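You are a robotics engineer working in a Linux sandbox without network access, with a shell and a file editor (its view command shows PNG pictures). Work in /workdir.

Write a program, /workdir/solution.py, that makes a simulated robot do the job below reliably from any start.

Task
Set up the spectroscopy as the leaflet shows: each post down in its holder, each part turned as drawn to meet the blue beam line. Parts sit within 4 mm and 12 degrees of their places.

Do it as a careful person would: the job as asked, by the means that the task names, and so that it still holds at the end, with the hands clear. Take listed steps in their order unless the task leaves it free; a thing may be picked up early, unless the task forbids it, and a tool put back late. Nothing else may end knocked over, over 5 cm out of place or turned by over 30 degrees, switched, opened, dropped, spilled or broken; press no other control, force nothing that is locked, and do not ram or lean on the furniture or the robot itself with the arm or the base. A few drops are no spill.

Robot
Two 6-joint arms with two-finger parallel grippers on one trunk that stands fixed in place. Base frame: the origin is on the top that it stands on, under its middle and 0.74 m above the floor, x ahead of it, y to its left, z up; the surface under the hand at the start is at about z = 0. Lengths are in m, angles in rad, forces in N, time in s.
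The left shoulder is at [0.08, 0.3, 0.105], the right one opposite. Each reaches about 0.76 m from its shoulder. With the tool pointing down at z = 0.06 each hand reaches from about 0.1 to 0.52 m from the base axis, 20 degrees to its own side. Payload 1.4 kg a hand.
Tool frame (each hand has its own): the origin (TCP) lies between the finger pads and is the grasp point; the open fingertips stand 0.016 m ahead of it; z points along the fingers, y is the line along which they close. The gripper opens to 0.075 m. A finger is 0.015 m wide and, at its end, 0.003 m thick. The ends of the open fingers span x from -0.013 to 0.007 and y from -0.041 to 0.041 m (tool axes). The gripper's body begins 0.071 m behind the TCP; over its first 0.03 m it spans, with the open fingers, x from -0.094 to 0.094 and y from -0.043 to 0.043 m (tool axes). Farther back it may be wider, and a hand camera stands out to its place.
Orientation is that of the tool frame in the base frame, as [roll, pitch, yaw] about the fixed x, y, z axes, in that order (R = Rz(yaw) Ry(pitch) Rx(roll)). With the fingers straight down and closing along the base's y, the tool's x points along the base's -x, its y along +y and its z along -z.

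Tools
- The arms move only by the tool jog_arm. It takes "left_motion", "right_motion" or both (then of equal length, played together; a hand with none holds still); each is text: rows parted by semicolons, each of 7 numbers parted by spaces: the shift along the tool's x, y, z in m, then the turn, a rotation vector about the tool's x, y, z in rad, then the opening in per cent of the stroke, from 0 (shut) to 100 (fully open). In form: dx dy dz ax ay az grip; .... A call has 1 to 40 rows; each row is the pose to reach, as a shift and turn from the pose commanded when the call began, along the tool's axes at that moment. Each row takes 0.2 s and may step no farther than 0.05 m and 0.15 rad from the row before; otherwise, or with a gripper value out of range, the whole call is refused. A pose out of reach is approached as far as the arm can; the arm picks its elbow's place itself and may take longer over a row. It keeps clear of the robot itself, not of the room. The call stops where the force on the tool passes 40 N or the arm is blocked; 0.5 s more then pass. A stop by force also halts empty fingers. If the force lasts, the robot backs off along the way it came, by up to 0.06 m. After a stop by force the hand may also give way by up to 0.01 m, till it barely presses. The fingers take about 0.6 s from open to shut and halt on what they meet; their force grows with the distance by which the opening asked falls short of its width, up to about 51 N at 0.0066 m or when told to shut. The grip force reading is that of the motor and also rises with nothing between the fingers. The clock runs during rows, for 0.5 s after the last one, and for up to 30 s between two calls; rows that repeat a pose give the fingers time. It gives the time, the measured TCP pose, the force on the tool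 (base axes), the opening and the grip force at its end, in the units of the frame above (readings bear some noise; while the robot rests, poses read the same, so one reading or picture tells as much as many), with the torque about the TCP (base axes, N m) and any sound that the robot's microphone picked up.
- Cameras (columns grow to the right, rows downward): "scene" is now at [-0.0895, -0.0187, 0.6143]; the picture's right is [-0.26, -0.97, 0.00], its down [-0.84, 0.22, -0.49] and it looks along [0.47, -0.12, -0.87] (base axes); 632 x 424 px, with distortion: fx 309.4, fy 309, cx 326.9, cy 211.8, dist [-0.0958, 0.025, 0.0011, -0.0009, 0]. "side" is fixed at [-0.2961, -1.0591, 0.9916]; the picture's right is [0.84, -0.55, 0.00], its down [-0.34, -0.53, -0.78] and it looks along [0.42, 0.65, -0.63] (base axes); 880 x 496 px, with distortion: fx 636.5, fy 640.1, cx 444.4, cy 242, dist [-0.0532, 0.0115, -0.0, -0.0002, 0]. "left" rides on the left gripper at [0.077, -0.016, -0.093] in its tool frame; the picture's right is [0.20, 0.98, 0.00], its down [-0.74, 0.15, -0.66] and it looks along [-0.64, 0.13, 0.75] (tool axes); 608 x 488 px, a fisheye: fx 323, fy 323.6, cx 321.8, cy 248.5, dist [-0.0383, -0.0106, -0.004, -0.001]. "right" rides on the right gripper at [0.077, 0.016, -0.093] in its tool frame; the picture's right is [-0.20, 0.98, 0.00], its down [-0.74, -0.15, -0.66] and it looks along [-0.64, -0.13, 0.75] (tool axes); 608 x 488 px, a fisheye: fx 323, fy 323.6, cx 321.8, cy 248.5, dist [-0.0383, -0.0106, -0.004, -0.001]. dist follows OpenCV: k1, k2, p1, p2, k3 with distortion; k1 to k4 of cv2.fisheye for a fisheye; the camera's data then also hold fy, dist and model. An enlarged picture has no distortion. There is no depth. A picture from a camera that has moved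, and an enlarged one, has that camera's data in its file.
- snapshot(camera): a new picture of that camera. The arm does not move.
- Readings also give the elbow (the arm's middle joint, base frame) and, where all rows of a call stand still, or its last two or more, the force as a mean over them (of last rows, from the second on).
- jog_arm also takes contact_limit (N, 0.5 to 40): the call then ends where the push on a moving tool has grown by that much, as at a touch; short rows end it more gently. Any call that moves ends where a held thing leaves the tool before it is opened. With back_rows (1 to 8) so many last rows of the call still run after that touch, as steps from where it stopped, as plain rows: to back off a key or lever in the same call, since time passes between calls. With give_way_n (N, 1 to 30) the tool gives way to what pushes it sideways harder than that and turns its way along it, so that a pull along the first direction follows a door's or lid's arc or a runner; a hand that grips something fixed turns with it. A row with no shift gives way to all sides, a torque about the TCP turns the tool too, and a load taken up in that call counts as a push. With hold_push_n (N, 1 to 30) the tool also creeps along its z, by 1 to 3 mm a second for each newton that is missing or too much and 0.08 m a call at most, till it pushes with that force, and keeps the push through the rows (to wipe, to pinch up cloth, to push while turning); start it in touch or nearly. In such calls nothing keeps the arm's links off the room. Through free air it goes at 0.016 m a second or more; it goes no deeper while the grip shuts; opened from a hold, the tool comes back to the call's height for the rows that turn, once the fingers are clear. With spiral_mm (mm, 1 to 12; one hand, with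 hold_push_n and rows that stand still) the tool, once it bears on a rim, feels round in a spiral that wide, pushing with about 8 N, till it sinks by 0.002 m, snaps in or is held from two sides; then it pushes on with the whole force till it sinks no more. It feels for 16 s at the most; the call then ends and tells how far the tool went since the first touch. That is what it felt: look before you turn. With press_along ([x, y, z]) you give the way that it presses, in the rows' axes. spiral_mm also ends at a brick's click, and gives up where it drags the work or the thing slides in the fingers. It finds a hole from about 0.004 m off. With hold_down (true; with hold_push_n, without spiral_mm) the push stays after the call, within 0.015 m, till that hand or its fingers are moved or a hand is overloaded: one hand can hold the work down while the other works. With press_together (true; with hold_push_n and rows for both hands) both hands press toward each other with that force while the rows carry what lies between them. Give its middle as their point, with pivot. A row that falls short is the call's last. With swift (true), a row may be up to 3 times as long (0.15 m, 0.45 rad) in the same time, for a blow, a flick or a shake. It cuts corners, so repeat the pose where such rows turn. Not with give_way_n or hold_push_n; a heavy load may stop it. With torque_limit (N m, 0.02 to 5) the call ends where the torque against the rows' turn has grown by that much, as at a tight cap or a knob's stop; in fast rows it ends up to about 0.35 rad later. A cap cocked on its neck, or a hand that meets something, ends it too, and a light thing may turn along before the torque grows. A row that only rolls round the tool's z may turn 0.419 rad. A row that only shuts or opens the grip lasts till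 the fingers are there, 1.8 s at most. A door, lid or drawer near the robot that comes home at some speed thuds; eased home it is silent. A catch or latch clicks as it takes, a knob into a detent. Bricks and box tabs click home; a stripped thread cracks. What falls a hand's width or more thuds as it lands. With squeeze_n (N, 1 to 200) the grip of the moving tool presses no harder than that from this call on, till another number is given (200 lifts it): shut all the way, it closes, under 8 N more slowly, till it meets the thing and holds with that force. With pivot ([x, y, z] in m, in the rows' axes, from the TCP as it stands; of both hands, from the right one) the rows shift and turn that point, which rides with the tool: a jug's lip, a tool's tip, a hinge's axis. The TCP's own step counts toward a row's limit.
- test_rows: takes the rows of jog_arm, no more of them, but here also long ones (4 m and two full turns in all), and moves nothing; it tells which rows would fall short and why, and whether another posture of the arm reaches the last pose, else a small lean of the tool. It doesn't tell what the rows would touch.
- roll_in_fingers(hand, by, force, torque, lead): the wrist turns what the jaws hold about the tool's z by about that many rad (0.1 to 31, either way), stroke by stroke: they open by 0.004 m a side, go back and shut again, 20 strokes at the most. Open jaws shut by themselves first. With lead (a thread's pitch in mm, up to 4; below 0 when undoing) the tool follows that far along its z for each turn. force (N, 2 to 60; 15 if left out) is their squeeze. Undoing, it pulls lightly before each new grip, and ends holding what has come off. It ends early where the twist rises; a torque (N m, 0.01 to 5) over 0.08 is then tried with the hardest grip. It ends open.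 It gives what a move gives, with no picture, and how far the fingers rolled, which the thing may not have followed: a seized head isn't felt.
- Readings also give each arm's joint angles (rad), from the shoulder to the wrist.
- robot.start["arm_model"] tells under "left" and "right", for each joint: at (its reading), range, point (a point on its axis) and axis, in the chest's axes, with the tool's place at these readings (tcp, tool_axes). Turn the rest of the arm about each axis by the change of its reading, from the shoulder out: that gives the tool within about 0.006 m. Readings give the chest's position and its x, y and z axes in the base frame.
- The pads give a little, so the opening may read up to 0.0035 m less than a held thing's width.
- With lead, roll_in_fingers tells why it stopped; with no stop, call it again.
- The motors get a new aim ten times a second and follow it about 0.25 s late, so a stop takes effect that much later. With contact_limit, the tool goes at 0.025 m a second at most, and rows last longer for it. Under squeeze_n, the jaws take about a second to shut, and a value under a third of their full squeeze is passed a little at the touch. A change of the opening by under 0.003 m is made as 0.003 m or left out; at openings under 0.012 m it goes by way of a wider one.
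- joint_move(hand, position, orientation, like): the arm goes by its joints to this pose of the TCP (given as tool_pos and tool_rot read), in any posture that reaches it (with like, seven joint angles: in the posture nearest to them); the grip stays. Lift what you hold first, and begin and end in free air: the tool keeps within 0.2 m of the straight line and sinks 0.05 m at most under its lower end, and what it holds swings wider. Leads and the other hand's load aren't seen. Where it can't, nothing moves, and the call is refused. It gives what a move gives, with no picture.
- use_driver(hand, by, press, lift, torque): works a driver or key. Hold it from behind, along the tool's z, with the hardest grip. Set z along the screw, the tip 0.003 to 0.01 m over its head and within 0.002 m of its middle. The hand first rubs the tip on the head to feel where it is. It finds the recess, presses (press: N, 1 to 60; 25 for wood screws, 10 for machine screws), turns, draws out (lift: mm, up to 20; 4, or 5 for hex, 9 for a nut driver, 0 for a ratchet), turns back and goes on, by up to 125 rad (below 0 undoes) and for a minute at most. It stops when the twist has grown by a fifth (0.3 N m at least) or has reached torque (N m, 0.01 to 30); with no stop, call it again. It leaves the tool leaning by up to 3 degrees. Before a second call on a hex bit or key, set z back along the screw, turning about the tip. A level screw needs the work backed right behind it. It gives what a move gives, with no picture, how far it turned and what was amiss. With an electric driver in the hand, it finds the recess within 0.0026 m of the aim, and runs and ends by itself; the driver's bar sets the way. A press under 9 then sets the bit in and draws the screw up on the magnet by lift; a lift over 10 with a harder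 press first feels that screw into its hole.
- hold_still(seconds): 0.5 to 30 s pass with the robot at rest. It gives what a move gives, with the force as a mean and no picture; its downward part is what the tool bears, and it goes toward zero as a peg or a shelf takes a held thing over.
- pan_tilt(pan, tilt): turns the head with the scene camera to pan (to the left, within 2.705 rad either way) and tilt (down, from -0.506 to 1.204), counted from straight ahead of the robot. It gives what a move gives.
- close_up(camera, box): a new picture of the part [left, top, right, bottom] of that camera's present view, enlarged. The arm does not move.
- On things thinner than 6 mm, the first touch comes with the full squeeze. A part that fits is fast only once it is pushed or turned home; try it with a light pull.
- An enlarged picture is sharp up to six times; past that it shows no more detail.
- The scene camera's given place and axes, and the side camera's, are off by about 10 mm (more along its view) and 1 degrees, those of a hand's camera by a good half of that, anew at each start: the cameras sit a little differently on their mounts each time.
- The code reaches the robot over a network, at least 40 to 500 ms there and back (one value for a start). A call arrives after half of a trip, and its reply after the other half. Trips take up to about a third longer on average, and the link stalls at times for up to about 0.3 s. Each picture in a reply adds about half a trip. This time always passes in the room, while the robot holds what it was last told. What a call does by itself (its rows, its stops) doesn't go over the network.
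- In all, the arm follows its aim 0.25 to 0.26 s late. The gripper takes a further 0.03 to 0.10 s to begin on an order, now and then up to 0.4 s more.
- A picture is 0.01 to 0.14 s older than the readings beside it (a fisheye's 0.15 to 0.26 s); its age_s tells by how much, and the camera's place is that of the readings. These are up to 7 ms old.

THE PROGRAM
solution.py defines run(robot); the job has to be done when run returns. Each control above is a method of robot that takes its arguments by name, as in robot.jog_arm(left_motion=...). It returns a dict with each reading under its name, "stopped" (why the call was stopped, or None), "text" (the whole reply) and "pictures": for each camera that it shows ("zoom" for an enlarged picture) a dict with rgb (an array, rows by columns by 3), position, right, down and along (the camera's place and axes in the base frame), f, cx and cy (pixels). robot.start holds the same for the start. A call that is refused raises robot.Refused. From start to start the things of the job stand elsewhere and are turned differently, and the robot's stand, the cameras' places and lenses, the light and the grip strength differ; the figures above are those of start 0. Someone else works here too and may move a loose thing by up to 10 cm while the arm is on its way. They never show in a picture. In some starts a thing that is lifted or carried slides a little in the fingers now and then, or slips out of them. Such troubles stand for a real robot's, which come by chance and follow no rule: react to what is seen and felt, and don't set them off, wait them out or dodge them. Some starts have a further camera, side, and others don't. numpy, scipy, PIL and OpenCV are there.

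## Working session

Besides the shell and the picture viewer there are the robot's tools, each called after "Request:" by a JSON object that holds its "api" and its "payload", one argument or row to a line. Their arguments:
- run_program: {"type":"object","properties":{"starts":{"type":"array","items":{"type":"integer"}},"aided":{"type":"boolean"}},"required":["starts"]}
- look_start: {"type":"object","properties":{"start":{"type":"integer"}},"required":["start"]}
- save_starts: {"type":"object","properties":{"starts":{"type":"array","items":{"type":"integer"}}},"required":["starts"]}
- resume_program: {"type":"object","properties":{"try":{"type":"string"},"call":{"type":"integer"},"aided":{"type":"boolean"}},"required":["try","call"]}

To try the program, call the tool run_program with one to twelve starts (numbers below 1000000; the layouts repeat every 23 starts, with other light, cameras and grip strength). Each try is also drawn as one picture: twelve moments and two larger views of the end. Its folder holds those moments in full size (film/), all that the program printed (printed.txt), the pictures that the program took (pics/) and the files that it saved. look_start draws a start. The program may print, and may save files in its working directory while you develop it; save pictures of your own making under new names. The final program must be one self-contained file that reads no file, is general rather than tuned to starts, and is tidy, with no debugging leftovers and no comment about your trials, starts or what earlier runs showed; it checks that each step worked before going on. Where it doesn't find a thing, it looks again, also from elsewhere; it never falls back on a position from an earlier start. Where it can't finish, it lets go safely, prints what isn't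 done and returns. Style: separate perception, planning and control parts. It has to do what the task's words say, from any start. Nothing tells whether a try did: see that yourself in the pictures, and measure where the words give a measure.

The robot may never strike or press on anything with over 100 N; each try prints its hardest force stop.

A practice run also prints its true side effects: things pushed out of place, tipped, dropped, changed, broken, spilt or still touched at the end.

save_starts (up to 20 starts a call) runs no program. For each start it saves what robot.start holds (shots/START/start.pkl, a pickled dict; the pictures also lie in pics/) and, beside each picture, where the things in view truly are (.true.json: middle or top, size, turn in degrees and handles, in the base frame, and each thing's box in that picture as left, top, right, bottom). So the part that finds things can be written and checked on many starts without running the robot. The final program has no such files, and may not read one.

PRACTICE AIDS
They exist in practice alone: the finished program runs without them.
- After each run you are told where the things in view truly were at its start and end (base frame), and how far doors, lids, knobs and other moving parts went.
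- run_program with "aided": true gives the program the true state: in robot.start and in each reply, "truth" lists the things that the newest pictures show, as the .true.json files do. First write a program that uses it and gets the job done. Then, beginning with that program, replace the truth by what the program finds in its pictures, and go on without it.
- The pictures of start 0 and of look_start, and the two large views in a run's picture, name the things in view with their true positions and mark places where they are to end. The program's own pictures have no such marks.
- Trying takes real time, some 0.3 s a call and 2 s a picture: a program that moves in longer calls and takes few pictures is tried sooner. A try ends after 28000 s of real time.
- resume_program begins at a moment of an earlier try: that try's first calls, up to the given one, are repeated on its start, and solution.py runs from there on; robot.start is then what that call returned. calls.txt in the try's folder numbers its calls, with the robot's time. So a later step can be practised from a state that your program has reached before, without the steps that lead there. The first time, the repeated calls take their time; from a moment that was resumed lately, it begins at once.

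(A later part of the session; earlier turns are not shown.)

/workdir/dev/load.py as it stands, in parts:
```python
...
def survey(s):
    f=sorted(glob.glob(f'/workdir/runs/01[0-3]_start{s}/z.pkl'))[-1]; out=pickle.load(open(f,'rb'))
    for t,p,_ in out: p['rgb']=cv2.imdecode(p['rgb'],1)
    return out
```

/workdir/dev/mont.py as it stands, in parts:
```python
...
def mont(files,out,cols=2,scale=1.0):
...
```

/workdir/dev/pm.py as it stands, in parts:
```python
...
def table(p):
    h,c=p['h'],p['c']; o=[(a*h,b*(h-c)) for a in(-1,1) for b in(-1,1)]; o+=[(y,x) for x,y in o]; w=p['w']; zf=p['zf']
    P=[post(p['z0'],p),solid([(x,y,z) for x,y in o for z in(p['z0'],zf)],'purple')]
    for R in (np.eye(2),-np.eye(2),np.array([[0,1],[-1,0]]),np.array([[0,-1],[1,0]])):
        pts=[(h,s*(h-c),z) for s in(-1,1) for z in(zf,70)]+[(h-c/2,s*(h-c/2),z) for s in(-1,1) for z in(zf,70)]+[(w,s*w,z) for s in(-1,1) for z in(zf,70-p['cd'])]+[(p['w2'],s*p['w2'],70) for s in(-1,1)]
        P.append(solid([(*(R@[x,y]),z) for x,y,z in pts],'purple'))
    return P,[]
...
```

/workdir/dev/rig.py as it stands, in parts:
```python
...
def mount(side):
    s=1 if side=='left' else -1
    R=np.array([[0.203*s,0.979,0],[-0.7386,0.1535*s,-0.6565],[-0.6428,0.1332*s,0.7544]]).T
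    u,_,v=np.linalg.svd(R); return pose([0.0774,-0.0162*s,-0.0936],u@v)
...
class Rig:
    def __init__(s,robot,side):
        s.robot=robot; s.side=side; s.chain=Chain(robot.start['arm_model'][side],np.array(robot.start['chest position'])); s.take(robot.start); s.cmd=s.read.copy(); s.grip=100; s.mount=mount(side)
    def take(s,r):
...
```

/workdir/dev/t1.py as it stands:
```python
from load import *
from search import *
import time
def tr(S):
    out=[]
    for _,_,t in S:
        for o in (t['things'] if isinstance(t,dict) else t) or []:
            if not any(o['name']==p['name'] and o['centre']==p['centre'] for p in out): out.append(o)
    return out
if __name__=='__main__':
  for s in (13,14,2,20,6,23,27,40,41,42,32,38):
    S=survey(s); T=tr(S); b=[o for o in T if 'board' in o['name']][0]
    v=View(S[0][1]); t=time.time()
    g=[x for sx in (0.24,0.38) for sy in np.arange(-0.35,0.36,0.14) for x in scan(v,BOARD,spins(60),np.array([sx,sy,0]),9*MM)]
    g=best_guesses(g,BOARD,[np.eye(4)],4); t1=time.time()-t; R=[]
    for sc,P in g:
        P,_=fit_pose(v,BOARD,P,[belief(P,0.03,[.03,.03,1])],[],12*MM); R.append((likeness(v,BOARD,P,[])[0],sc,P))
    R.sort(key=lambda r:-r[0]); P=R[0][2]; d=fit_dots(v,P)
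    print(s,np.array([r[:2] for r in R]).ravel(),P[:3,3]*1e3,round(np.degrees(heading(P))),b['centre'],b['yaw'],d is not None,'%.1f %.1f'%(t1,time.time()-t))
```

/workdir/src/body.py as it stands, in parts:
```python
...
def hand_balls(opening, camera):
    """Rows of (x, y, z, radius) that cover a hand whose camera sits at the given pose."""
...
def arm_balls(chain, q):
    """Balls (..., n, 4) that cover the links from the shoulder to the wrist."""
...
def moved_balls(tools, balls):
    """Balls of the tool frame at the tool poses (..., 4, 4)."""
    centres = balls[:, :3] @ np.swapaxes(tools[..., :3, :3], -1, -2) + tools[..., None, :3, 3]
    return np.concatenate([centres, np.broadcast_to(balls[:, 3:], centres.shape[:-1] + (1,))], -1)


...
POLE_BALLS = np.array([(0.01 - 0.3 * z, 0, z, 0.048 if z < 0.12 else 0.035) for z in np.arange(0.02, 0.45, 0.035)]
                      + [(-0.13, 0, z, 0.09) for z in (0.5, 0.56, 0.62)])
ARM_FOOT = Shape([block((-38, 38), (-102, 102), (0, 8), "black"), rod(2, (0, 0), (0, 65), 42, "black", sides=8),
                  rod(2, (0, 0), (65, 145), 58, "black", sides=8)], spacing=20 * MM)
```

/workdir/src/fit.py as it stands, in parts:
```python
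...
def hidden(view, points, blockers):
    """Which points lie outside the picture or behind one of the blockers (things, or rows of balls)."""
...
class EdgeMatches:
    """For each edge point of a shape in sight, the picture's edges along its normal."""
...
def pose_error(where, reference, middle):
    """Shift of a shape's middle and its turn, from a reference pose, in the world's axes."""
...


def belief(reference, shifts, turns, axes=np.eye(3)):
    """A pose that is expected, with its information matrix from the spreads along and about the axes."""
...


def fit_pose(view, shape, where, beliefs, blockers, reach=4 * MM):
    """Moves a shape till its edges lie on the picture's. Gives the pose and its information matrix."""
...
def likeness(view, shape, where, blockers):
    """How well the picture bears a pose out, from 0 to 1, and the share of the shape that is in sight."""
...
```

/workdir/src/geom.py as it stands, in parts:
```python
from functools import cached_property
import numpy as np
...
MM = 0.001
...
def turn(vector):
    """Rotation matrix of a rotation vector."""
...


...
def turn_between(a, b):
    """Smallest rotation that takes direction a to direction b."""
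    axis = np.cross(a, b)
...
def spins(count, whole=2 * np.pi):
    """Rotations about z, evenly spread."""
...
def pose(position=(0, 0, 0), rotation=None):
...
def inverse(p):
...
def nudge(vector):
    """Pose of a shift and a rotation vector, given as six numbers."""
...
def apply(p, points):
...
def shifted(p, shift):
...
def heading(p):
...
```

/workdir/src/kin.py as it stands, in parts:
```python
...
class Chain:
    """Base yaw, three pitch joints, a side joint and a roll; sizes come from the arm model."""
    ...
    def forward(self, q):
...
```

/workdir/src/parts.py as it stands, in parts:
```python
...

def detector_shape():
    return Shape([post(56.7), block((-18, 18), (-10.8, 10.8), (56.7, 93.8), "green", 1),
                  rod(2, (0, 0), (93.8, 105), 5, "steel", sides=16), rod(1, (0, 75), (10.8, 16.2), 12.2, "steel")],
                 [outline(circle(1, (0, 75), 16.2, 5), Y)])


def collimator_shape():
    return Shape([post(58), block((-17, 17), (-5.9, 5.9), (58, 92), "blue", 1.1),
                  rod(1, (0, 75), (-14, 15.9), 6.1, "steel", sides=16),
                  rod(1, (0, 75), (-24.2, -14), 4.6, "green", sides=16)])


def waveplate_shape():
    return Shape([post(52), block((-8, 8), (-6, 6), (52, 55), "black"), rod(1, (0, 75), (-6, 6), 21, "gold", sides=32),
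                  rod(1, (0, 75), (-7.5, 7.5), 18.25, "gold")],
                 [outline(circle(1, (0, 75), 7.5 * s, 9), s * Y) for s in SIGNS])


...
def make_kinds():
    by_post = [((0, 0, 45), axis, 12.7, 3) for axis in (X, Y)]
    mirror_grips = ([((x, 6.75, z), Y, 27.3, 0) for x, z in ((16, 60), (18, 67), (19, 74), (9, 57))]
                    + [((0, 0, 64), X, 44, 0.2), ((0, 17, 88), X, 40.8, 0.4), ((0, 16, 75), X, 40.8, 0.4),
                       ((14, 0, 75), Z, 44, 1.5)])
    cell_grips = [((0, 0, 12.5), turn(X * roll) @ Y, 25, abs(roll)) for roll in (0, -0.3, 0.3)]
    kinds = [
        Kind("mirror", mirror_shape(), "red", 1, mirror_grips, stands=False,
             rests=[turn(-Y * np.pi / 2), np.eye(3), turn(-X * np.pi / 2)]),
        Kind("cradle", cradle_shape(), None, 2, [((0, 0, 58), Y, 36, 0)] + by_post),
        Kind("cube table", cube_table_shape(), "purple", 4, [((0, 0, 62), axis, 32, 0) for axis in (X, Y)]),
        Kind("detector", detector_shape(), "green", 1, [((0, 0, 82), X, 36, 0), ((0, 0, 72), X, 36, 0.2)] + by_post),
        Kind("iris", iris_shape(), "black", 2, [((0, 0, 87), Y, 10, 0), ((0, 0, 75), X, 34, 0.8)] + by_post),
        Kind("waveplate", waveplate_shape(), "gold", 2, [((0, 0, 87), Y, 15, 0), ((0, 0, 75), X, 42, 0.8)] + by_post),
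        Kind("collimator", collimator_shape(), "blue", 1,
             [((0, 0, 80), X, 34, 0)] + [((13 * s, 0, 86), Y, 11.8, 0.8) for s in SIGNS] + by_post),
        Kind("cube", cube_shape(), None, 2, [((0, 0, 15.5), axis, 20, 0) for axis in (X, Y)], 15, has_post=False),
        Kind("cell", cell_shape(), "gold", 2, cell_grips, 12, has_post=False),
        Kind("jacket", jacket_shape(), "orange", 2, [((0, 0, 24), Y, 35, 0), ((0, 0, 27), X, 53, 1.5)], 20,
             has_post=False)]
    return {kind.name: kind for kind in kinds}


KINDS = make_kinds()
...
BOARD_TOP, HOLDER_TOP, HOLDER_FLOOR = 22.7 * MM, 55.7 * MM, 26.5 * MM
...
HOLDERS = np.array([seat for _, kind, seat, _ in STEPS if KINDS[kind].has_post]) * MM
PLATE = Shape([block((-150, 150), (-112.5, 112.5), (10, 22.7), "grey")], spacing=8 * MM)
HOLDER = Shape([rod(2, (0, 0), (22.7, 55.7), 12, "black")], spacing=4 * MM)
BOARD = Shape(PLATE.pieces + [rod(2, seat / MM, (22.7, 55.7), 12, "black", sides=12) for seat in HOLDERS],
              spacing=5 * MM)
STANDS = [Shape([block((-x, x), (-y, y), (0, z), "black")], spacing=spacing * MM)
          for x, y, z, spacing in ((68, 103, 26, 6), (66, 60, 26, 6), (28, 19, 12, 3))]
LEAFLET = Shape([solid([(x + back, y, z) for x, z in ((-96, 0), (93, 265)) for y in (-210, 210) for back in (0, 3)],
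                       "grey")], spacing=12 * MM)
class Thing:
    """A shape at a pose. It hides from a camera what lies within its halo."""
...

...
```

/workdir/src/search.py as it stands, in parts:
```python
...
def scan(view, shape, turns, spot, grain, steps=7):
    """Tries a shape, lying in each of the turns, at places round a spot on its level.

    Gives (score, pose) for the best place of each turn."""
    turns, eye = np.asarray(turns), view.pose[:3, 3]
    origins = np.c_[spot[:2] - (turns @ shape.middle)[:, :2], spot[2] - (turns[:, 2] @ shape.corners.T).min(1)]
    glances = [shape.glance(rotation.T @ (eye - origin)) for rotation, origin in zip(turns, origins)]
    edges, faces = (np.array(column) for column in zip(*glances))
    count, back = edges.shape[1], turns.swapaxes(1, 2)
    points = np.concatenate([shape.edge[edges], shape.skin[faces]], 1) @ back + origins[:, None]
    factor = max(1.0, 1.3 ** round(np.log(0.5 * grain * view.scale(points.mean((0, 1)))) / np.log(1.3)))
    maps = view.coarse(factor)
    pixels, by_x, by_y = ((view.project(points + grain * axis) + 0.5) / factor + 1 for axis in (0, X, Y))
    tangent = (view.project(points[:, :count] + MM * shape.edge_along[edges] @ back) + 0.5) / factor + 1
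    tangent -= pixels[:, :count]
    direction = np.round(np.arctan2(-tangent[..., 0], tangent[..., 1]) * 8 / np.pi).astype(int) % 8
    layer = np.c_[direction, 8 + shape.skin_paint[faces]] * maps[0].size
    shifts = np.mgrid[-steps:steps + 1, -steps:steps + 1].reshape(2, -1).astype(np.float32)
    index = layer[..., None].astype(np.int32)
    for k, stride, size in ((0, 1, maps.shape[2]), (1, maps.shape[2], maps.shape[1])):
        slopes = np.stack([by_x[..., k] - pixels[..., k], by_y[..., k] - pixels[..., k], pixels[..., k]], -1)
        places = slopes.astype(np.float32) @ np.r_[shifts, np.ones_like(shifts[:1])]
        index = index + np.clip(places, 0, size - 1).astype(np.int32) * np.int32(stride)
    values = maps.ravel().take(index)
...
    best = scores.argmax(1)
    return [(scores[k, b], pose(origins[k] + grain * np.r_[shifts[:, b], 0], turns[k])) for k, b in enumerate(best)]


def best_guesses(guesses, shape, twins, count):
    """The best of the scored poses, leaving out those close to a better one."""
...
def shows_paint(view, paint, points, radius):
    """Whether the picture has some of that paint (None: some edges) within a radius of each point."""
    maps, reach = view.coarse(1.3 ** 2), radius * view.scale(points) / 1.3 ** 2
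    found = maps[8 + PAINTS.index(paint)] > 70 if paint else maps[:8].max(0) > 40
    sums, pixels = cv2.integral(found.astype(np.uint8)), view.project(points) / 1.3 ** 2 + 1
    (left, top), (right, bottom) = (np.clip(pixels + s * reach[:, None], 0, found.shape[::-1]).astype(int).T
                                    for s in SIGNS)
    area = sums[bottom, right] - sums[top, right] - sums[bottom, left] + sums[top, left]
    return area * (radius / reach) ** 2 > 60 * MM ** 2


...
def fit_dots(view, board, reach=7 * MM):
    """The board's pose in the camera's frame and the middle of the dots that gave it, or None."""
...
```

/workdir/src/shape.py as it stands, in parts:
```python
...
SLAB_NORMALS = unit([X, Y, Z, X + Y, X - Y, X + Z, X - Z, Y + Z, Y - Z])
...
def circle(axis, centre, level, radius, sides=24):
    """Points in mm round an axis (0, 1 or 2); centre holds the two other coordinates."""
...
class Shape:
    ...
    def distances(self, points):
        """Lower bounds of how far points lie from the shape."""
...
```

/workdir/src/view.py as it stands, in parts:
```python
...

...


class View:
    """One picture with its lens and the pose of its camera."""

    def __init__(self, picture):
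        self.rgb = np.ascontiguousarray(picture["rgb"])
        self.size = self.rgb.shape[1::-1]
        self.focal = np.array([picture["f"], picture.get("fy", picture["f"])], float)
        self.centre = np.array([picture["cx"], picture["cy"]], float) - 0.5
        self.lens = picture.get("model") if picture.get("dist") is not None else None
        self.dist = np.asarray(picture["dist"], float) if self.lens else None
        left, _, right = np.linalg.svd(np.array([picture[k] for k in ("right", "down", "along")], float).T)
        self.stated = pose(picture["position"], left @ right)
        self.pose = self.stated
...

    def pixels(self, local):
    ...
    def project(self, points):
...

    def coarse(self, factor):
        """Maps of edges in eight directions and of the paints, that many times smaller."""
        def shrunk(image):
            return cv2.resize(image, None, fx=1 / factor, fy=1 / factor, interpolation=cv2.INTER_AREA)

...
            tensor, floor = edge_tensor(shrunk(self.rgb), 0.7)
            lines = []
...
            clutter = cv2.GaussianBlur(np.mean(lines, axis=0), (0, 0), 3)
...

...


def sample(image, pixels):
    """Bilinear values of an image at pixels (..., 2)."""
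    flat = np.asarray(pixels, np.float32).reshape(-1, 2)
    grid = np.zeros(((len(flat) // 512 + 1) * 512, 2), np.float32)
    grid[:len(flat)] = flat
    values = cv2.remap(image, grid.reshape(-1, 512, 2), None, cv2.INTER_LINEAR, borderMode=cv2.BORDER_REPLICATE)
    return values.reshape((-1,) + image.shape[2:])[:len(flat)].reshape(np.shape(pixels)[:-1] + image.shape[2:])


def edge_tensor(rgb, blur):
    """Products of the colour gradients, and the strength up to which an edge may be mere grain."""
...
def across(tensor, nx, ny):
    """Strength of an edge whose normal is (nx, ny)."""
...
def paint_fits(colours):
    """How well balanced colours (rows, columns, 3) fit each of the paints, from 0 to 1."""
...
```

```bash
cd /workdir
python3 - <<'E'
s=open('src/view.py').read()
s=s.replace('''        self.pose = self.stated
''','''        self.pose = self.stated
        self.maps, self.open_maps, self.open = {}, {}, np.ones(self.rgb.shape[:2], np.float32)
''')
i=s.index("    @lru_cache(maxsize=8)"); j=s.index("def sample(")
s=s[:i]+'''    def coarse(self, factor):
        """Maps of edges in eight directions and of the paints, that many times smaller."""
        def shrunk(image):
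            return cv2.resize(image, None, fx=1 / factor, fy=1 / factor, interpolation=cv2.INTER_AREA)

        if factor not in self.maps:
            tensor, floor = edge_tensor(shrunk(self.rgb), 0.7)
            lines = []
            for angle in np.arange(8, dtype=np.float32) * np.float32(np.pi / 8):
                strength = np.maximum(across(tensor, np.cos(angle), np.sin(angle)) - floor / 2, 0)
                lines.append(cv2.dilate(strength / (strength + floor + 0.01), PLUS))
            clutter = cv2.GaussianBlur(np.mean(lines, axis=0), (0, 0), 3)
            lines = [cv2.GaussianBlur(line, (0, 0), 0.7) - 0.5 * clutter for line in lines]
            self.maps[factor] = (120 * np.concatenate([lines, paint_fits(shrunk(self.balanced))])).astype(np.int8)
        if factor not in self.open_maps:
            self.open_maps[factor] = np.pad(self.maps[factor] * (shrunk(self.open) > 0.5), ((0, 0), (1, 1), (1, 1)))
        return self.open_maps[factor]

    def leave_out(self, clouds):
        """From now on, searches pass over the outlines of these clouds of points, and no others."""
        self.open, self.open_maps = np.ones_like(self.open), {}
        for cloud in clouds:
            if apply(inverse(self.pose), cloud)[:, 2].min() > 0.01:
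                hull = cv2.convexHull(np.clip(self.project(cloud), -3000, 3000).round().astype(np.int32))
                cv2.fillConvexPoly(self.open, hull, 0)
        self.open = cv2.erode(self.open, PLUS)


'''+s[j:]
s=s.replace('class View:','PLUS = cv2.getStructuringElement(cv2.MORPH_CROSS, (3, 3))\n\n\nclass View:')
open('src/view.py','w').write(s)
s=open('src/geom.py').read().replace("cached_property, lru_cache","cached_property"); open('src/geom.py','w').write(s)
s=open('src/search.py').read()
s=s.replace("scores = np.maximum(values[:, :count].mean(1), 0) * values[:, count:].mean(1)","scores = np.maximum(values[:, :count].mean(1, np.float32), 0) * values[:, count:].mean(1, np.float32) / 120 ** 2")
s=s.replace('''> 0.6 if paint else maps[:8].max(0) > 0.35''','''> 70 if paint else maps[:8].max(0) > 40''')
s=s.replace("view.coarse(2.0), radius * view.scale(points) / 2","view.coarse(1.3 ** 2), radius * view.scale(points) / 1.3 ** 2").replace("view.project(points) / 2 + 1","view.project(points) / 1.3 ** 2 + 1")
open('src/search.py','w').write(s)
s=open('src/parts.py').read()
s+='''
    def clouds(self):
        return [apply(self.pose, corners) for corners, _ in self.shape.pieces]
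'''
open('src/parts.py','w').write(s)
E
cat > src/world.py <<'E'
from search import *
#--
# ======================================================================
# Perception, part 4: what stands on the table, and where
# ======================================================================

IN_STAND, ON_CELL_REST = 4 * MM, 7.5 * MM
LEVELS = (0.0, IN_STAND, ON_CELL_REST, 12 * MM, BOARD_TOP, 26 * MM, HOLDER_FLOOR)
TABLE_AREA = ((-0.1, 0.72), (-0.8, 0.8))
SURE, LIKELY = 0.3, 0.18


class World:
    def __init__(self, feet):
        self.feet = [Thing(ARM_FOOT, pose(foot), halo=5 * MM) for foot in feet]
        self.plate, self.holders, self.stands, self.leaflet, self.parts = None, [], [], [], []

    @property
    def board(self):
        return self.plate.pose

    def put_board(self, where):
        self.plate = Thing(PLATE, where)
        self.holders = [Thing(HOLDER, where @ pose((*seat, 0))) for seat in HOLDERS]

    def things(self, but=()):
        plates = [self.plate] if self.plate else []
        return [thing for thing in plates + self.holders + self.stands + self.leaflet + self.feet + self.parts
                if thing not in but]

    def levels(self, kind, where):
        """Heights on which a part in about this pose could rest."""
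        centre, on_post = apply(where, kind.shape.centre_of_mass), kind.has_post and where[2, 2] > 0.95
        for support in [self.plate] + self.stands:
            if np.all(np.abs(apply(inverse(support.pose), centre)[:2]) < support.shape.high[:2]):
                levels = [support.shape.high[2]]
                if support is self.plate:
                    near = min(np.linalg.norm((holder.pose - where)[:2, 3]) for holder in self.holders) < 12 * MM
                    return [HOLDER_FLOOR] if near and on_post else levels
                if support.shape is STANDS[2]:
                    return [ON_CELL_REST] if kind.name == "cell" else levels
                return levels + [IN_STAND] * bool(on_post)
        return [0.0]


def lowest(shape, where):
    return apply(where, shape.corners)[:, 2].min()


def grid_over(area, step):
    (x0, x1), (y0, y1) = area
    return np.array([(x, y, 0) for x in np.arange(x0 + step / 2, x1 + step / 2, step)
                     for y in np.arange(y0 + step / 2, y1 + step / 2, step)])


def area_round(point, reach):
    return [(value - reach, value + reach) for value in point[:2]]


def best_views(views, points, radius):
    """For each point the number of the view that shows its surroundings best, or -1."""
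    rooms = []
    for view in views:
        pixels, scale = view.project(points), view.scale(points)
        room = np.minimum(pixels, view.size - pixels).min(1) / scale
        rooms.append(np.where(room > 0, np.minimum(room / radius, 1) ** 2 * scale + room, 0))
    return np.where(np.max(rooms, axis=0) > 0, np.argmax(rooms, axis=0), -1)


def guesses_in(views, shape, paint, turns, area, grain, blockers, twins, count):
    """The likeliest poses of a shape in an area of the table, each with the view that shows it best."""
    spots = grid_over(area, 14 * grain)
    height = np.mean([(rotation @ shape.middle)[2] - lowest(shape, pose(rotation=rotation)) for rotation in turns])
    numbers, guesses = best_views(views, spots + height * Z, shape.radius + 7 * grain), []
    for number, view in enumerate(views):
        own = spots[numbers == number]
        if len(own):
            own = own[shows_paint(view, paint, own + height * Z, 7 * grain + 0.5 * shape.radius)]
            for spot in own[~hidden(view, own + (height + 0.04) * Z, blockers)]:
                for first in range(0, len(turns), 100):
                    guesses += scan(view, shape, turns[first:first + 100], spot, grain)
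    guesses = [where for _, where in best_guesses(guesses, shape, twins, count)]
    middles = np.reshape([apply(where, shape.middle) for where in guesses], (-1, 3))
    return [(views[n], where) for n, where in zip(best_views(views, middles, shape.radius), guesses) if n >= 0]


def find_fixture(views, shape, paint, turns, area, grain, blockers, slack):
    """Score and pose of something that stands flat on the table."""
    found = [(0.0, None)]
    for view, where in guesses_in(views, shape, paint, turns, area, grain, [], [np.eye(4)], 5):
        flat = belief(where, (0.03, 0.03, slack), (slack, slack, 0.5))
        where = fit_pose(view, shape, where, [flat], blockers, 1.4 * grain)[0]
        found.append((likeness(view, shape, where, blockers)[0], where))
    return max(found, key=lambda pair: pair[0])


def flattened(where):
    return pose(where[:3, 3] * (1, 1, 0), turn(Z * heading(where)))


def ball_clouds(balls):
    return [ball[:3] + ball[3] * np.r_[SLAB_NORMALS, -SLAB_NORMALS] for ball in balls]


def find_fixtures(world, views, robot_balls):
    """Finds the leaflet and the stands, which the hands have to keep clear of."""
    turns = [turn(Z * angle) for angle in np.arange(-0.3, 0.31, 0.05)]
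    score, where = find_fixture(views, LEAFLET, None, turns, ((0.5, 0.75), (-0.5, 0.5)), 9 * MM, [robot_balls], 2 * MM)
    world.leaflet = [Thing(LEAFLET, flattened(where))] if score > 0.1 else []
    world.stands = []
    for shape in STANDS:
        things, grain = world.things(), max(3 * MM, shape.radius / 18)
        for view in views:
            view.leave_out(ball_clouds(robot_balls) + [cloud for thing in things for cloud in thing.clouds()])
        score, where = find_fixture(views, shape, "black", spins(30, np.pi), ((0.05, 0.68), (-0.75, 0.75)), grain,
                                    things + [robot_balls], 2 * MM)
        if score > 0.1:
            world.stands.append(Thing(shape, flattened(where)))


def settle_guess(world, view, kind, where, blockers):
    """Fits a guessed pose on each level that could bear it. Gives the best score and the part."""
    shape, eye, fits = kind.shape, view.pose[:3, 3], []
    ray = eye - apply(where, shape.middle)
    starts = [(level, shifted(where, ray * (level - lowest(shape, where)) / ray[2])) for level in LEVELS]
    for start in [p for level, p in starts if np.abs(np.subtract(world.levels(kind, p), level)).min() < 1e-4] or [where]:
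        fit = fit_pose(view, shape, start, [belief(start, (0.01, 0.01, 1.5 * MM), (0.02, 0.02, 0.3))], blockers)
        fits.append((likeness(view, shape, fit[0], blockers)[0], *fit))
    best = max(fits, key=lambda fit: fit[0])
    if best[0] > 0.08:
        fit = fit_pose(view, shape, best[1], [belief(best[1], (0.01, 0.01, 5 * MM), 0.25)], blockers, 6 * MM)
        best = max(best, (0.88 * likeness(view, shape, fit[0], blockers)[0], *fit), key=lambda fit: fit[0])
    part = Thing(shape, best[1], kind)
    part.information = best[2]
    return best[0], part


def overlaps(part, others):
    """Whether a part would stand where one of the other things is."""
    points = apply(part.pose, part.shape.skin[::5])
    return any(np.linalg.norm(part.centre - other.centre) < 0.4 * (part.shape.radius + other.shape.radius)
               or (other.shape.distances(apply(inverse(other.pose), points)) < -MM).mean() > 0.1 for other in others)


def turns_of(kind, thoroughness):
    """Orientations to try: the usual ways to stand, then the other ways, then any."""
    if thoroughness < 2:
        rests = kind.other_rests if thoroughness else kind.usual_rests
    else:
        heights = 1 - (2 * np.arange(40) + 1) / 40
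        rests = [turn_between(np.r_[np.sqrt(1 - h * h) * np.array([np.cos(2.4 * k), np.sin(2.4 * k)]), h], Z)
                 for k, h in enumerate(heights)]
    count = 16 if thoroughness == 2 else 28
    return [spin @ rest for rest in rests
            for spin in (spins(count // kind.fold, 2 * np.pi / kind.fold) if abs(rest[2, 2]) > 0.99 else spins(count))]


def search_parts(world, views, kind, wanted, blockers, area=TABLE_AREA, thoroughness=0):
    """Scored finds of a kind of part that are not among the world's parts yet, the best first."""
    turns, things = turns_of(kind, thoroughness), world.things()
    if not turns:
        return []
    clouds = [cloud for thing in world.holders + world.feet + world.parts for cloud in thing.clouds()]
    for blocker in blockers:
        clouds += blocker.clouds() if isinstance(blocker, Thing) else ball_clouds(blocker)
    for view in views:
        view.leave_out(clouds)
    guesses = guesses_in(views, kind.shape, kind.paint, turns, area, 3 * MM, world.leaflet, kind.symmetries,
                         3 + 3 * wanted + 4 * thoroughness)
    finds = []
    for score, part in sorted((settle_guess(world, view, kind, where, things + blockers) for view, where in guesses),
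                              key=lambda find: -find[0]):
        if not overlaps(part, world.parts + world.feet + [other for _, other in finds]):
            finds.append((score, part))
    return finds
E
cat > src/head.py <<'E'
from world import *
#--
class Head:
    """The scene camera, with the error of its mount."""

    def __init__(self, robot):
        self.robot, self.error = robot, np.eye(4)

    def calibrate(self, views, board):
        """Finds the mount's error from the board's dots. Gives the board's pose, or None."""
        for reach in (9 * MM, 4 * MM):
            sightings = [(view, *fit) for view in views if (fit := fit_dots(view, board, reach))]
            if not sightings:
                return None

            def misses(x):
                flat = pose((*x[6:8], 0), turn(Z * x[8]))
                return np.concatenate([x[:6] / np.repeat([0.012, 0.012], 3)] + [
                    pose_error(view.stated @ nudge(x) @ local, flat, middle) / np.repeat([0.5 * MM, 0.003], 3)
                    for view, local, middle in sightings])

            x = least_squares(misses, np.r_[np.zeros(6), board[:2, 3], heading(board)], loss="soft_l1").x
            self.error, board = nudge(x), pose((*x[6:8], 0), turn(Z * x[8]))
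            self.res=misses(x)[6:].reshape(-1,6)
            for view in views:
                view.pose = view.stated @ self.error
        return board
E
cat > dev/t2.py <<'E'
from load import *
from head import *
from t1 import tr
import time
PARK=np.array([0,-0.8,1.25,1.1,1.57,-1.3])
from rig import mount
st=pickle.load(open('/workdir/shots/0/start.pkl','rb'))
CH={h:Chain(st['arm_model'][h],np.array(st['chest position'])) for h in('left','right')}
BALLS=np.concatenate([POLE_BALLS[:9]]+[arm_balls(c,PARK) for c in CH.values()]+[moved_balls(CH[h].forward(PARK),hand_balls(.075,mount(h))) for h in CH])
def overlay(v,th,size=200):
    m=EdgeMatches(v,th.shape,th.pose,2,[]); u=m.pixels; lo,hi=u.min(0)-8,u.max(0)+8; c=(lo+hi)/2; k=size/max(hi-lo)
    M=np.array([[k,0,size/2-k*c[0]],[0,k,size/2-k*c[1]]]); im=cv2.warpAffine(v.rgb[:,:,::-1],M,(size,size),flags=cv2.INTER_CUBIC)
    for p in u@M[:,:2].T+M[:,2]: cv2.circle(im,tuple((p*16).astype(int)),10,(255,255,0),-1,cv2.LINE_AA,4)
    return im
def prep(s):
    S=survey(s); T=tr(S); V=[View(p) for _,p,_ in S]; full=[v for v,(t,_,_) in zip(V,S) if t[0]=='full']
    W=World([c.base for c in CH.values()]); H=Head(None)
    sc,B=find_fixture(full[:1],BOARD,'black',spins(60),((0.15,0.45),(-0.4,0.4)),9*MM,[BALLS],0.02)
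    B=H.calibrate(V,B); W.put_board(B); find_fixtures(W,V,BALLS)
    return S,T,V,W,H
if __name__=='__main__':
  ims=[]
  for s in [int(a) for a in sys.argv[1:]] or (13,14,2,20,6,23,27,40,41,42,32,38):
    t=time.time(); S,T,V,W,H=prep(s)
    def err(th,key):
        c=[o for o in T if key in o['name']]
        if not c: return 'no truth'
        o=min(c,key=lambda o:np.linalg.norm(th.centre-o['centre'])); return ((th.centre-o['centre'])*1e3).round().astype(int)
    print(s,'board',err(Thing(PLATE,W.board),'board'),len(H.res),np.sqrt((H.res**2).mean(0)),'leaflet',[(l.centre,round(heading(l.pose),2)) for l in W.leaflet],[err(x,'rest' if x.shape is STANDS[2] else 'stand') for x in W.stands],'%.1f'%(time.time()-t))
    line=''
    for n in ('mirror','cube table','detector','collimator','jacket','waveplate','cell','cradle','iris','cube'):
        k=3 if n=='mirror' else 1; t=time.time()
        F=search_parts(W,V,KINDS[n],k,[BALLS])
        for sc,p in F[:k]:
            W.parts.append(p); e=err(p,{'cube':'polarising','cell':'vapour'}.get(n,n)); line+=' %s %.2f %s'%(n[:6],sc,e)
        line+=' (%.2f %.0fs)'%(F[k][0] if len(F)>k else 0,time.time()-t)
    print(line,flush=True)
    for p in W.parts: ims.append(overlay(V[best_views(V,p.centre[None],p.shape.radius)[0]],p,130))
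  mont(ims,'/workdir/pics/a.png',12)
E
export OMP_NUM_THREADS=1 OPENBLAS_NUM_THREADS=1; cd dev; python3 t2.py 13 14 2 20
```

```text
13 board [ -3  -3 -12] 10 [0.31 0.18 0.41 0.2  0.2  0.11] leaflet [(array([ 0.58, -0.2 ,  0.13]), -0.11)] ['no truth', 'no truth', 'no truth'] 7.7
 mirror 0.57 [-7 -2  3] mirror 0.51 [ 1 -6  1] mirror 0.48 [-7 -2  0] (0.31 3s) cube t 0.64 [ 2 -4  0] (0.05 1s) detect 0.66 [-4 -7  0] (0.00 1s) collim 0.50 [-1 -2  0] (0.00 1s) jacket 0.68 [-5 -6 -1] (0.13 1s) wavepl 0.56 [ 1 -5  0] (0.00 1s) cell 0.56 [-4 -7 -1] (0.00 1s) cradle 0.42 [ 1 -2  0] (0.28 2s) iris 0.54 [-4 -3 -1] (0.22 1s) cube 0.63 [-5 -6  0] (0.14 1s)
14 board [ -1  -7 -12] 10 [0.36 0.11 0.14 0.2  0.17 0.07] leaflet [(array([0.58, 0.05, 0.13]), -0.02)] ['no truth', 'no truth', 'no truth'] 7.3
 mirror 0.51 [-5 -5  0] mirror 0.46 [ -7 -11   1] mirror 0.41 [  5 -10   1] (0.26 2s) cube t 0.67 [ 9 -8  0] (0.00 1s) detect 0.64 [ -8 -10   0] (0.00 1s) collim 0.57 [ 8 -6  0] (0.00 1s) jacket 0.78 [-2 -7 -1] (0.31 1s) wavepl 0.56 [ 3 -8  0] (0.28 1s) cell 0.46 [ 2 -9 -1] (0.30 1s) cradle 0.46 [ 6 -5  0] (0.34 2s) iris 0.53 [ -6 -11   0] (0.31 1s) cube 0.47 [ -2 -10   0] (0.14 2s)
2 board [ -1   1 -12] 10 [0.12 0.16 0.41 0.22 0.27 0.04] leaflet [(array([0.57, 0.01, 0.13]), -0.0)] ['no truth', 'no truth', 'no truth'] 7.2
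 mirror 0.47 [ 0 -4  0] mirror 0.24 [-41  16  -1] mirror 0.19 [-4  4 13] (0.00 2s) cube t 0.68 [0 1 0] (0.00 1s) detect 0.60 [ 1 -1  0] (0.00 1s) collim 0.62 [1 0 0] (0.00 1s) jacket 0.75 [ 2 -1 -1] (0.24 1s) wavepl 0.54 [-1  2  0] (0.24 1s) cell 0.47 [ 1  0 -1] (0.15 1s) cradle 0.45 [1 2 0] (0.31 2s) iris 0.72 [1 0 0] (0.00 1s) cube 0.63 [1 1 0] (0.03 2s)
20 board [ -1   1 -12] 10 [0.15 0.08 0.42 0.27 0.29 0.1 ] leaflet [(array([0.62, 0.16, 0.13]), -0.03)] ['no truth', 'no truth', 'no truth'] 7.4
 mirror 0.64 [-4  1  1] mirror 0.59 [ 2 -2  0] mirror 0.49 [1 3 0] (0.00 2s) cube t 0.52 [1 3 0] (0.00 1s) detect 0.56 [ 1  1 -1] (0.00 1s) collim 0.66 [-1  3  0] (0.00 1s) jacket 0.70 [ 1  0 -1] (0.14 1s) wavepl 0.63 [ 0  2 -1] (0.20 1s) cell 0.42 [ 0  0 -1] (0.15 1s) cradle 0.42 [-1  2  0] (0.19 2s) iris 0.65 [ 0 -1 -1] (0.30 1s) cube 0.42 [-1  1  0] (0.00 1s)
```

```bash
cd /workdir/dev; export OMP_NUM_THREADS=1 OPENBLAS_NUM_THREADS=1; python3 t2.py 2 6 23 27 40 41 42 32 38; python3 -c "
from t2 import *
S=survey(2); print([o for o in tr(S) if 'mirror' in o['name'] or 'stand' in o['name']])"
```

```text
2 board [ -1   1 -12] 10 [0.12 0.16 0.41 0.22 0.27 0.04] leaflet [(array([0.57, 0.01, 0.13]), -0.0)] ['no truth', 'no truth', 'no truth'] 7.5
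 mirror 0.47 [ 0 -4  0] mirror 0.23 [-41  16  -1] mirror 0.19 [-4  4 13] (0.00 3s) cube t 0.68 [0 1 0] (0.00 1s) detect 0.60 [ 1 -1  0] (0.00 1s) collim 0.62 [1 0 0] (0.00 1s) jacket 0.75 [ 2 -1 -1] (0.25 1s) wavepl 0.54 [-1  2  0] (0.23 1s) cell 0.47 [ 1  0 -1] (0.14 1s) cradle 0.45 [1 2 0] (0.34 3s) iris 0.72 [ 1  0 -1] (0.23 2s) cube 0.63 [1 1 0] (0.21 2s)
6 board [  1  -1 -12] 10 [0.17 0.09 0.3  0.18 0.31 0.05] leaflet [(array([ 0.56, -0.17,  0.13]), 0.04)] ['no truth', 'no truth', 'no truth'] 7.0
 mirror 0.53 [ 4 -1  0] mirror 0.43 [ 3 -3  0] (0.00 2s) cube t 0.63 [ 2 -1  0] (0.00 1s) detect 0.62 [ 4 -3 -1] (0.00 1s) collim 0.58 [ 3  0 -1] (0.00 1s) jacket 0.60 [ 4 -3 -2] (0.00 1s) wavepl 0.35 [ 1 -2  0] (0.28 1s) cell 0.59 [ 4 -2 -1] (0.39 1s) cradle 0.44 [4 0 0] (0.31 2s) iris 0.61 [ 2 -2 -1] (0.40 1s) cube 0.56 [ 3 -2  0] (0.16 1s)
23 board [  1   1 -12] 9 [0.12 0.12 0.31 0.23 0.25 0.07] leaflet [(array([ 0.58, -0.15,  0.13]), 0.01)] ['no truth', 'no truth', 'no truth'] 6.9
 mirror 0.54 [4 2 0] mirror 0.50 [ 3 -2  0] mirror 0.47 [2 0 0] (0.00 2s) cube t 0.69 [1 0 0] (0.00 1s) detect 0.63 [ 5  0 -1] (0.00 1s) collim 0.57 [1 2 0] (0.00 1s) jacket 0.73 [ 6 -1 -1] (0.25 1s) wavepl 0.28 [ 519 -947    0] (0.27 1s) cell 0.55 [ 6 -2 -1] (0.00 1s) cradle 0.59 [2 2 0] (0.28 2s) iris 0.23 [ 463 -405    0] (0.17 1s) cube 0.61 [ 4 -1  0] (0.15 2s)
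27 board [  0   1 -12] 11 [0.22 0.14 0.44 0.21 0.22 0.12] leaflet [(array([0.57, 0.26, 0.13]), -0.02)] ['no truth', 'no truth', 'no truth'] 6.7
 mirror 0.54 [0 4 0] mirror 0.52 [5 1 0] mirror 0.26 [2 0 0] (0.11 2s) cube t 0.67 [2 2 0] (0.00 1s) detect 0.54 [ 3  1 -1] (0.00 1s) collim 0.52 [2 2 0] (0.00 1s) jacket 0.64 [ 5  0 -1] (0.19 1s) wavepl 0.59 [1 4 0] (0.21 1s) cell 0.51 [ 5  2 -1] (0.17 1s) cradle 0.47 [ 3  4 -1] (0.28 2s) iris 0.60 [ 3  1 -1] (0.20 1s) cube 0.51 [2 1 0] (0.13 2s)
40 board [ -1  -2 -12] 11 [0.09 0.14 0.42 0.17 0.21 0.1 ] leaflet [(array([ 0.57, -0.33,  0.13]), -0.08)] ['no truth', 'no truth', 'no truth'] 6.7
 mirror 0.56 [-3 -2  0] mirror 0.46 [-3 -3  0] mirror 0.43 [-1  1  0] (0.12 2s) cube t 0.72 [ 1 -2  0] (0.00 1s) detect 0.51 [ 0 -3  0] (0.00 1s) collim 0.60 [ 1 -1  0] (0.00 1s) jacket 0.65 [ 1 -5 -1] (0.06 1s) wavepl 0.61 [ 2 -2  0] (0.00 1s) cell 0.58 [ 0 -4 -1] (0.22 1s) cradle 0.54 [ 0 -2 -1] (0.25 2s) iris 0.62 [ 0 -3 -1] (0.15 1s) cube 0.54 [ 0 -4  0] (0.08 1s)
41 board [  2  -2 -12] 11 [0.25 0.18 0.23 0.22 0.31 0.13] leaflet [(array([0.59, 0.28, 0.13]), -0.02)] ['no truth', 'no truth', 'no truth'] 7.0
 mirror 0.48 [0 1 1] mirror 0.46 [ 9 -1  0] mirror 0.43 [2 2 1] (0.17 2s) cube t 0.67 [ 3 -1  0] (0.00 1s) detect 0.65 [ 2 -3  0] (0.00 1s) collim 0.61 [6 1 0] (0.00 1s) jacket 0.69 [ 0 -2 -1] (0.22 1s) wavepl 0.53 [ 6 -1  0] (0.24 1s) cell 0.50 [ 2 -1 -1] (0.18 1s) cradle 0.45 [ 8 -2 -1] (0.27 2s) iris 0.71 [ 2 -2 -1] (0.29 1s) cube 0.51 [0 0 0] (0.27 2s)
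42 board [ -1 -11 -12] 9 [0.18 0.16 0.29 0.13 0.31 0.06] leaflet [(array([ 0.52, -0.03,  0.13]), 0.02)] ['no truth', 'no truth', 'no truth'] 7.0
 mirror 0.56 [  7 -18   0] mirror 0.54 [ -9 -16   1] mirror 0.46 [-10 -16   0] (0.14 2s) cube t 0.64 [ 4 -7  0] (0.00 1s) detect 0.59 [-10  -8  -1] (0.00 1s) collim 0.53 [ 6 -7  0] (0.00 1s) jacket 0.65 [ -2 -20  -1] (0.00 1s) wavepl 0.42 [  9 -10   0] (0.27 1s) cell 0.57 [-11 -10   0] (0.33 1s) cradle 0.47 [  7 -14   0] (0.32 2s) iris 0.62 [ -6 -12  -1] (0.33 1s) cube 0.59 [ -4 -16   0] (0.21 2s)
32 board [ -2  -4 -12] 9 [0.16 0.12 0.34 0.21 0.28 0.09] leaflet [(array([ 0.58, -0.43,  0.13]), 0.01)] ['no truth', 'no truth', 'no truth'] 7.1
 mirror 0.55 [-1 -9  0] mirror 0.47 [-5 -5  0] mirror 0.44 [ 3 -6  0] (0.00 2s) cube t 0.62 [ 2 -3  0] (0.00 1s) detect 0.66 [-3 -6 -1] (0.00 1s) collim 0.53 [ 2 -2  0] (0.00 1s) jacket 0.67 [-3 -5 -1] (0.24 1s) wavepl 0.58 [ 3 -5 -1] (0.28 1s) cell 0.13 [ 24 411  -1] (0.11 1s) cradle 0.37 [ 3 -5  0] (0.25 2s) iris 0.65 [-2 -6 -1] (0.44 1s) cube 0.61 [ 0 -6  0] (0.42 1s)
38 board [ -1   1 -12] 10 [0.22 0.11 0.21 0.19 0.27 0.06] leaflet [(array([0.59, 0.02, 0.13]), -0.03)] ['no truth', 'no truth', 'no truth'] 7.0
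 mirror 0.53 [-2 -1  0] mirror 0.49 [2 1 0] mirror 0.47 [ 2 -2  0] (0.00 2s) cube t 0.63 [0 1 0] (0.00 1s) detect 0.53 [-1  0 -1] (0.00 1s) collim 0.54 [ 3  3 -1] (0.00 1s) jacket 0.80 [-1  0 -1] (0.26 1s) wavepl 0.62 [ 1  2 -1] (0.27 1s) cell 0.46 [ 5 -3 -7] (0.31 1s) cradle 0.51 [ 1  2 -1] (0.23 2s) iris 0.66 [ 0 -1 -1] (0.26 1s) cube 0.62 [0 0 0] (0.20 2s)
[{'name': 'red mirror', 'centre': [0.277, 0.239, 0.041], 'size': [0.044, 0.052, 0.097], 'yaw': 149.0, 'tilt': 47, 'foot_top_z': [-0.011, 0.093]}, {'name': 'red mirror', 'centre': [0.347, -0.137, 0.023], 'size': [0.044, 0.052, 0.097], 'yaw': -58.0, 'tilt': 71, 'foot_top_z': [-0.02, 0.066]}, {'name': 'red mirror', 'centre': [0.534, -0.429, 0.022], 'size': [0.044, 0.052, 0.097], 'yaw': 112.0, 'tilt': 90, 'foot_top_z': [0.0, 0.044]}]
```

View /workdir/pics/a.png

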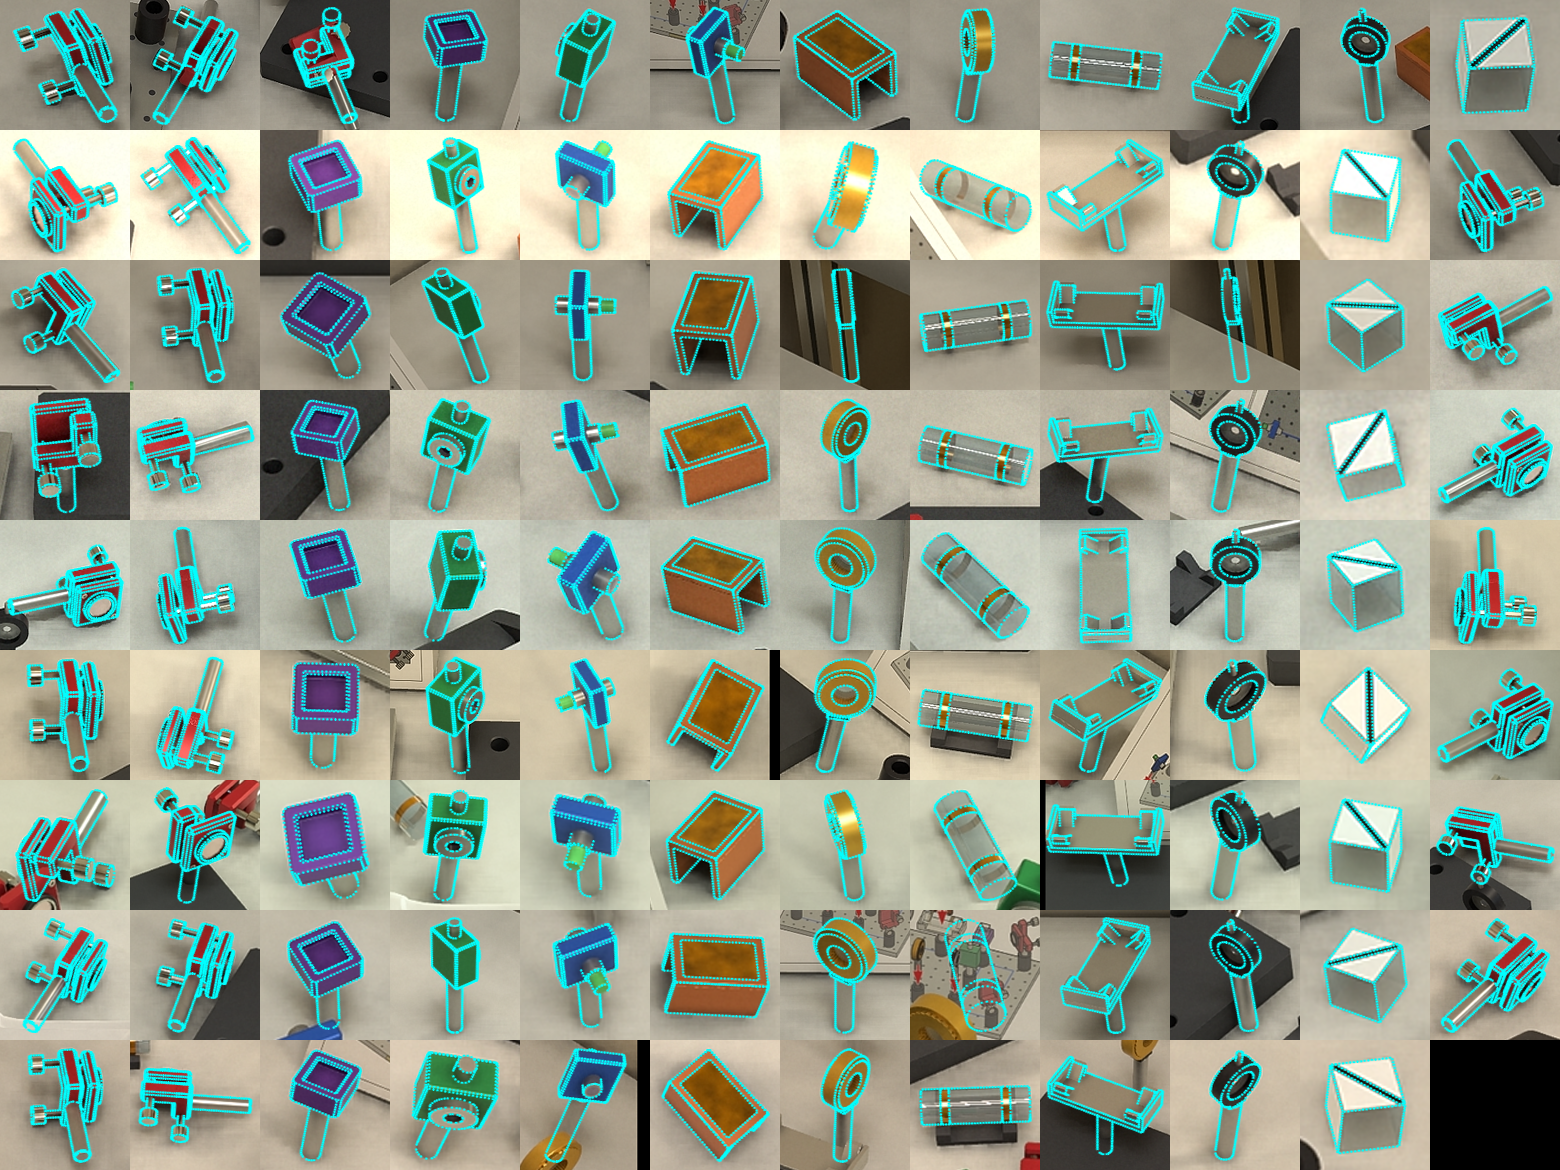

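```bash
cd /workdir/dev; export OMP_NUM_THREADS=1 OPENBLAS_NUM_THREADS=1
cat > t3.py <<'E'
from t2 import *
def draw(v,things):
    im=(v.rgb[:,:,::-1]*(0.6+0.4*v.open[...,None])).astype(np.uint8).copy()
    for th in things:
        for p in EdgeMatches(v,th.shape,th.pose,2,[]).pixels: cv2.circle(im,tuple((p*16).astype(int)),12,(255,0,255),-1,cv2.LINE_AA,4)
    return im
if __name__=='__main__':
  ims=[]
  for s,k in ((23,0),(23,12),(32,12),(6,12),(42,0),(20,0)):
    S,T,V,W,H=prep(s); v=V[k]; v.leave_out(ball_clouds(BALLS)+[c for t in W.feet for c in t.clouds()])
    ims.append(draw(v,W.leaflet+W.stands))
  mont(ims,'/workdir/pics/a.png',2,1.2)
E
python3 t3.py
```

```text
(no output)
```

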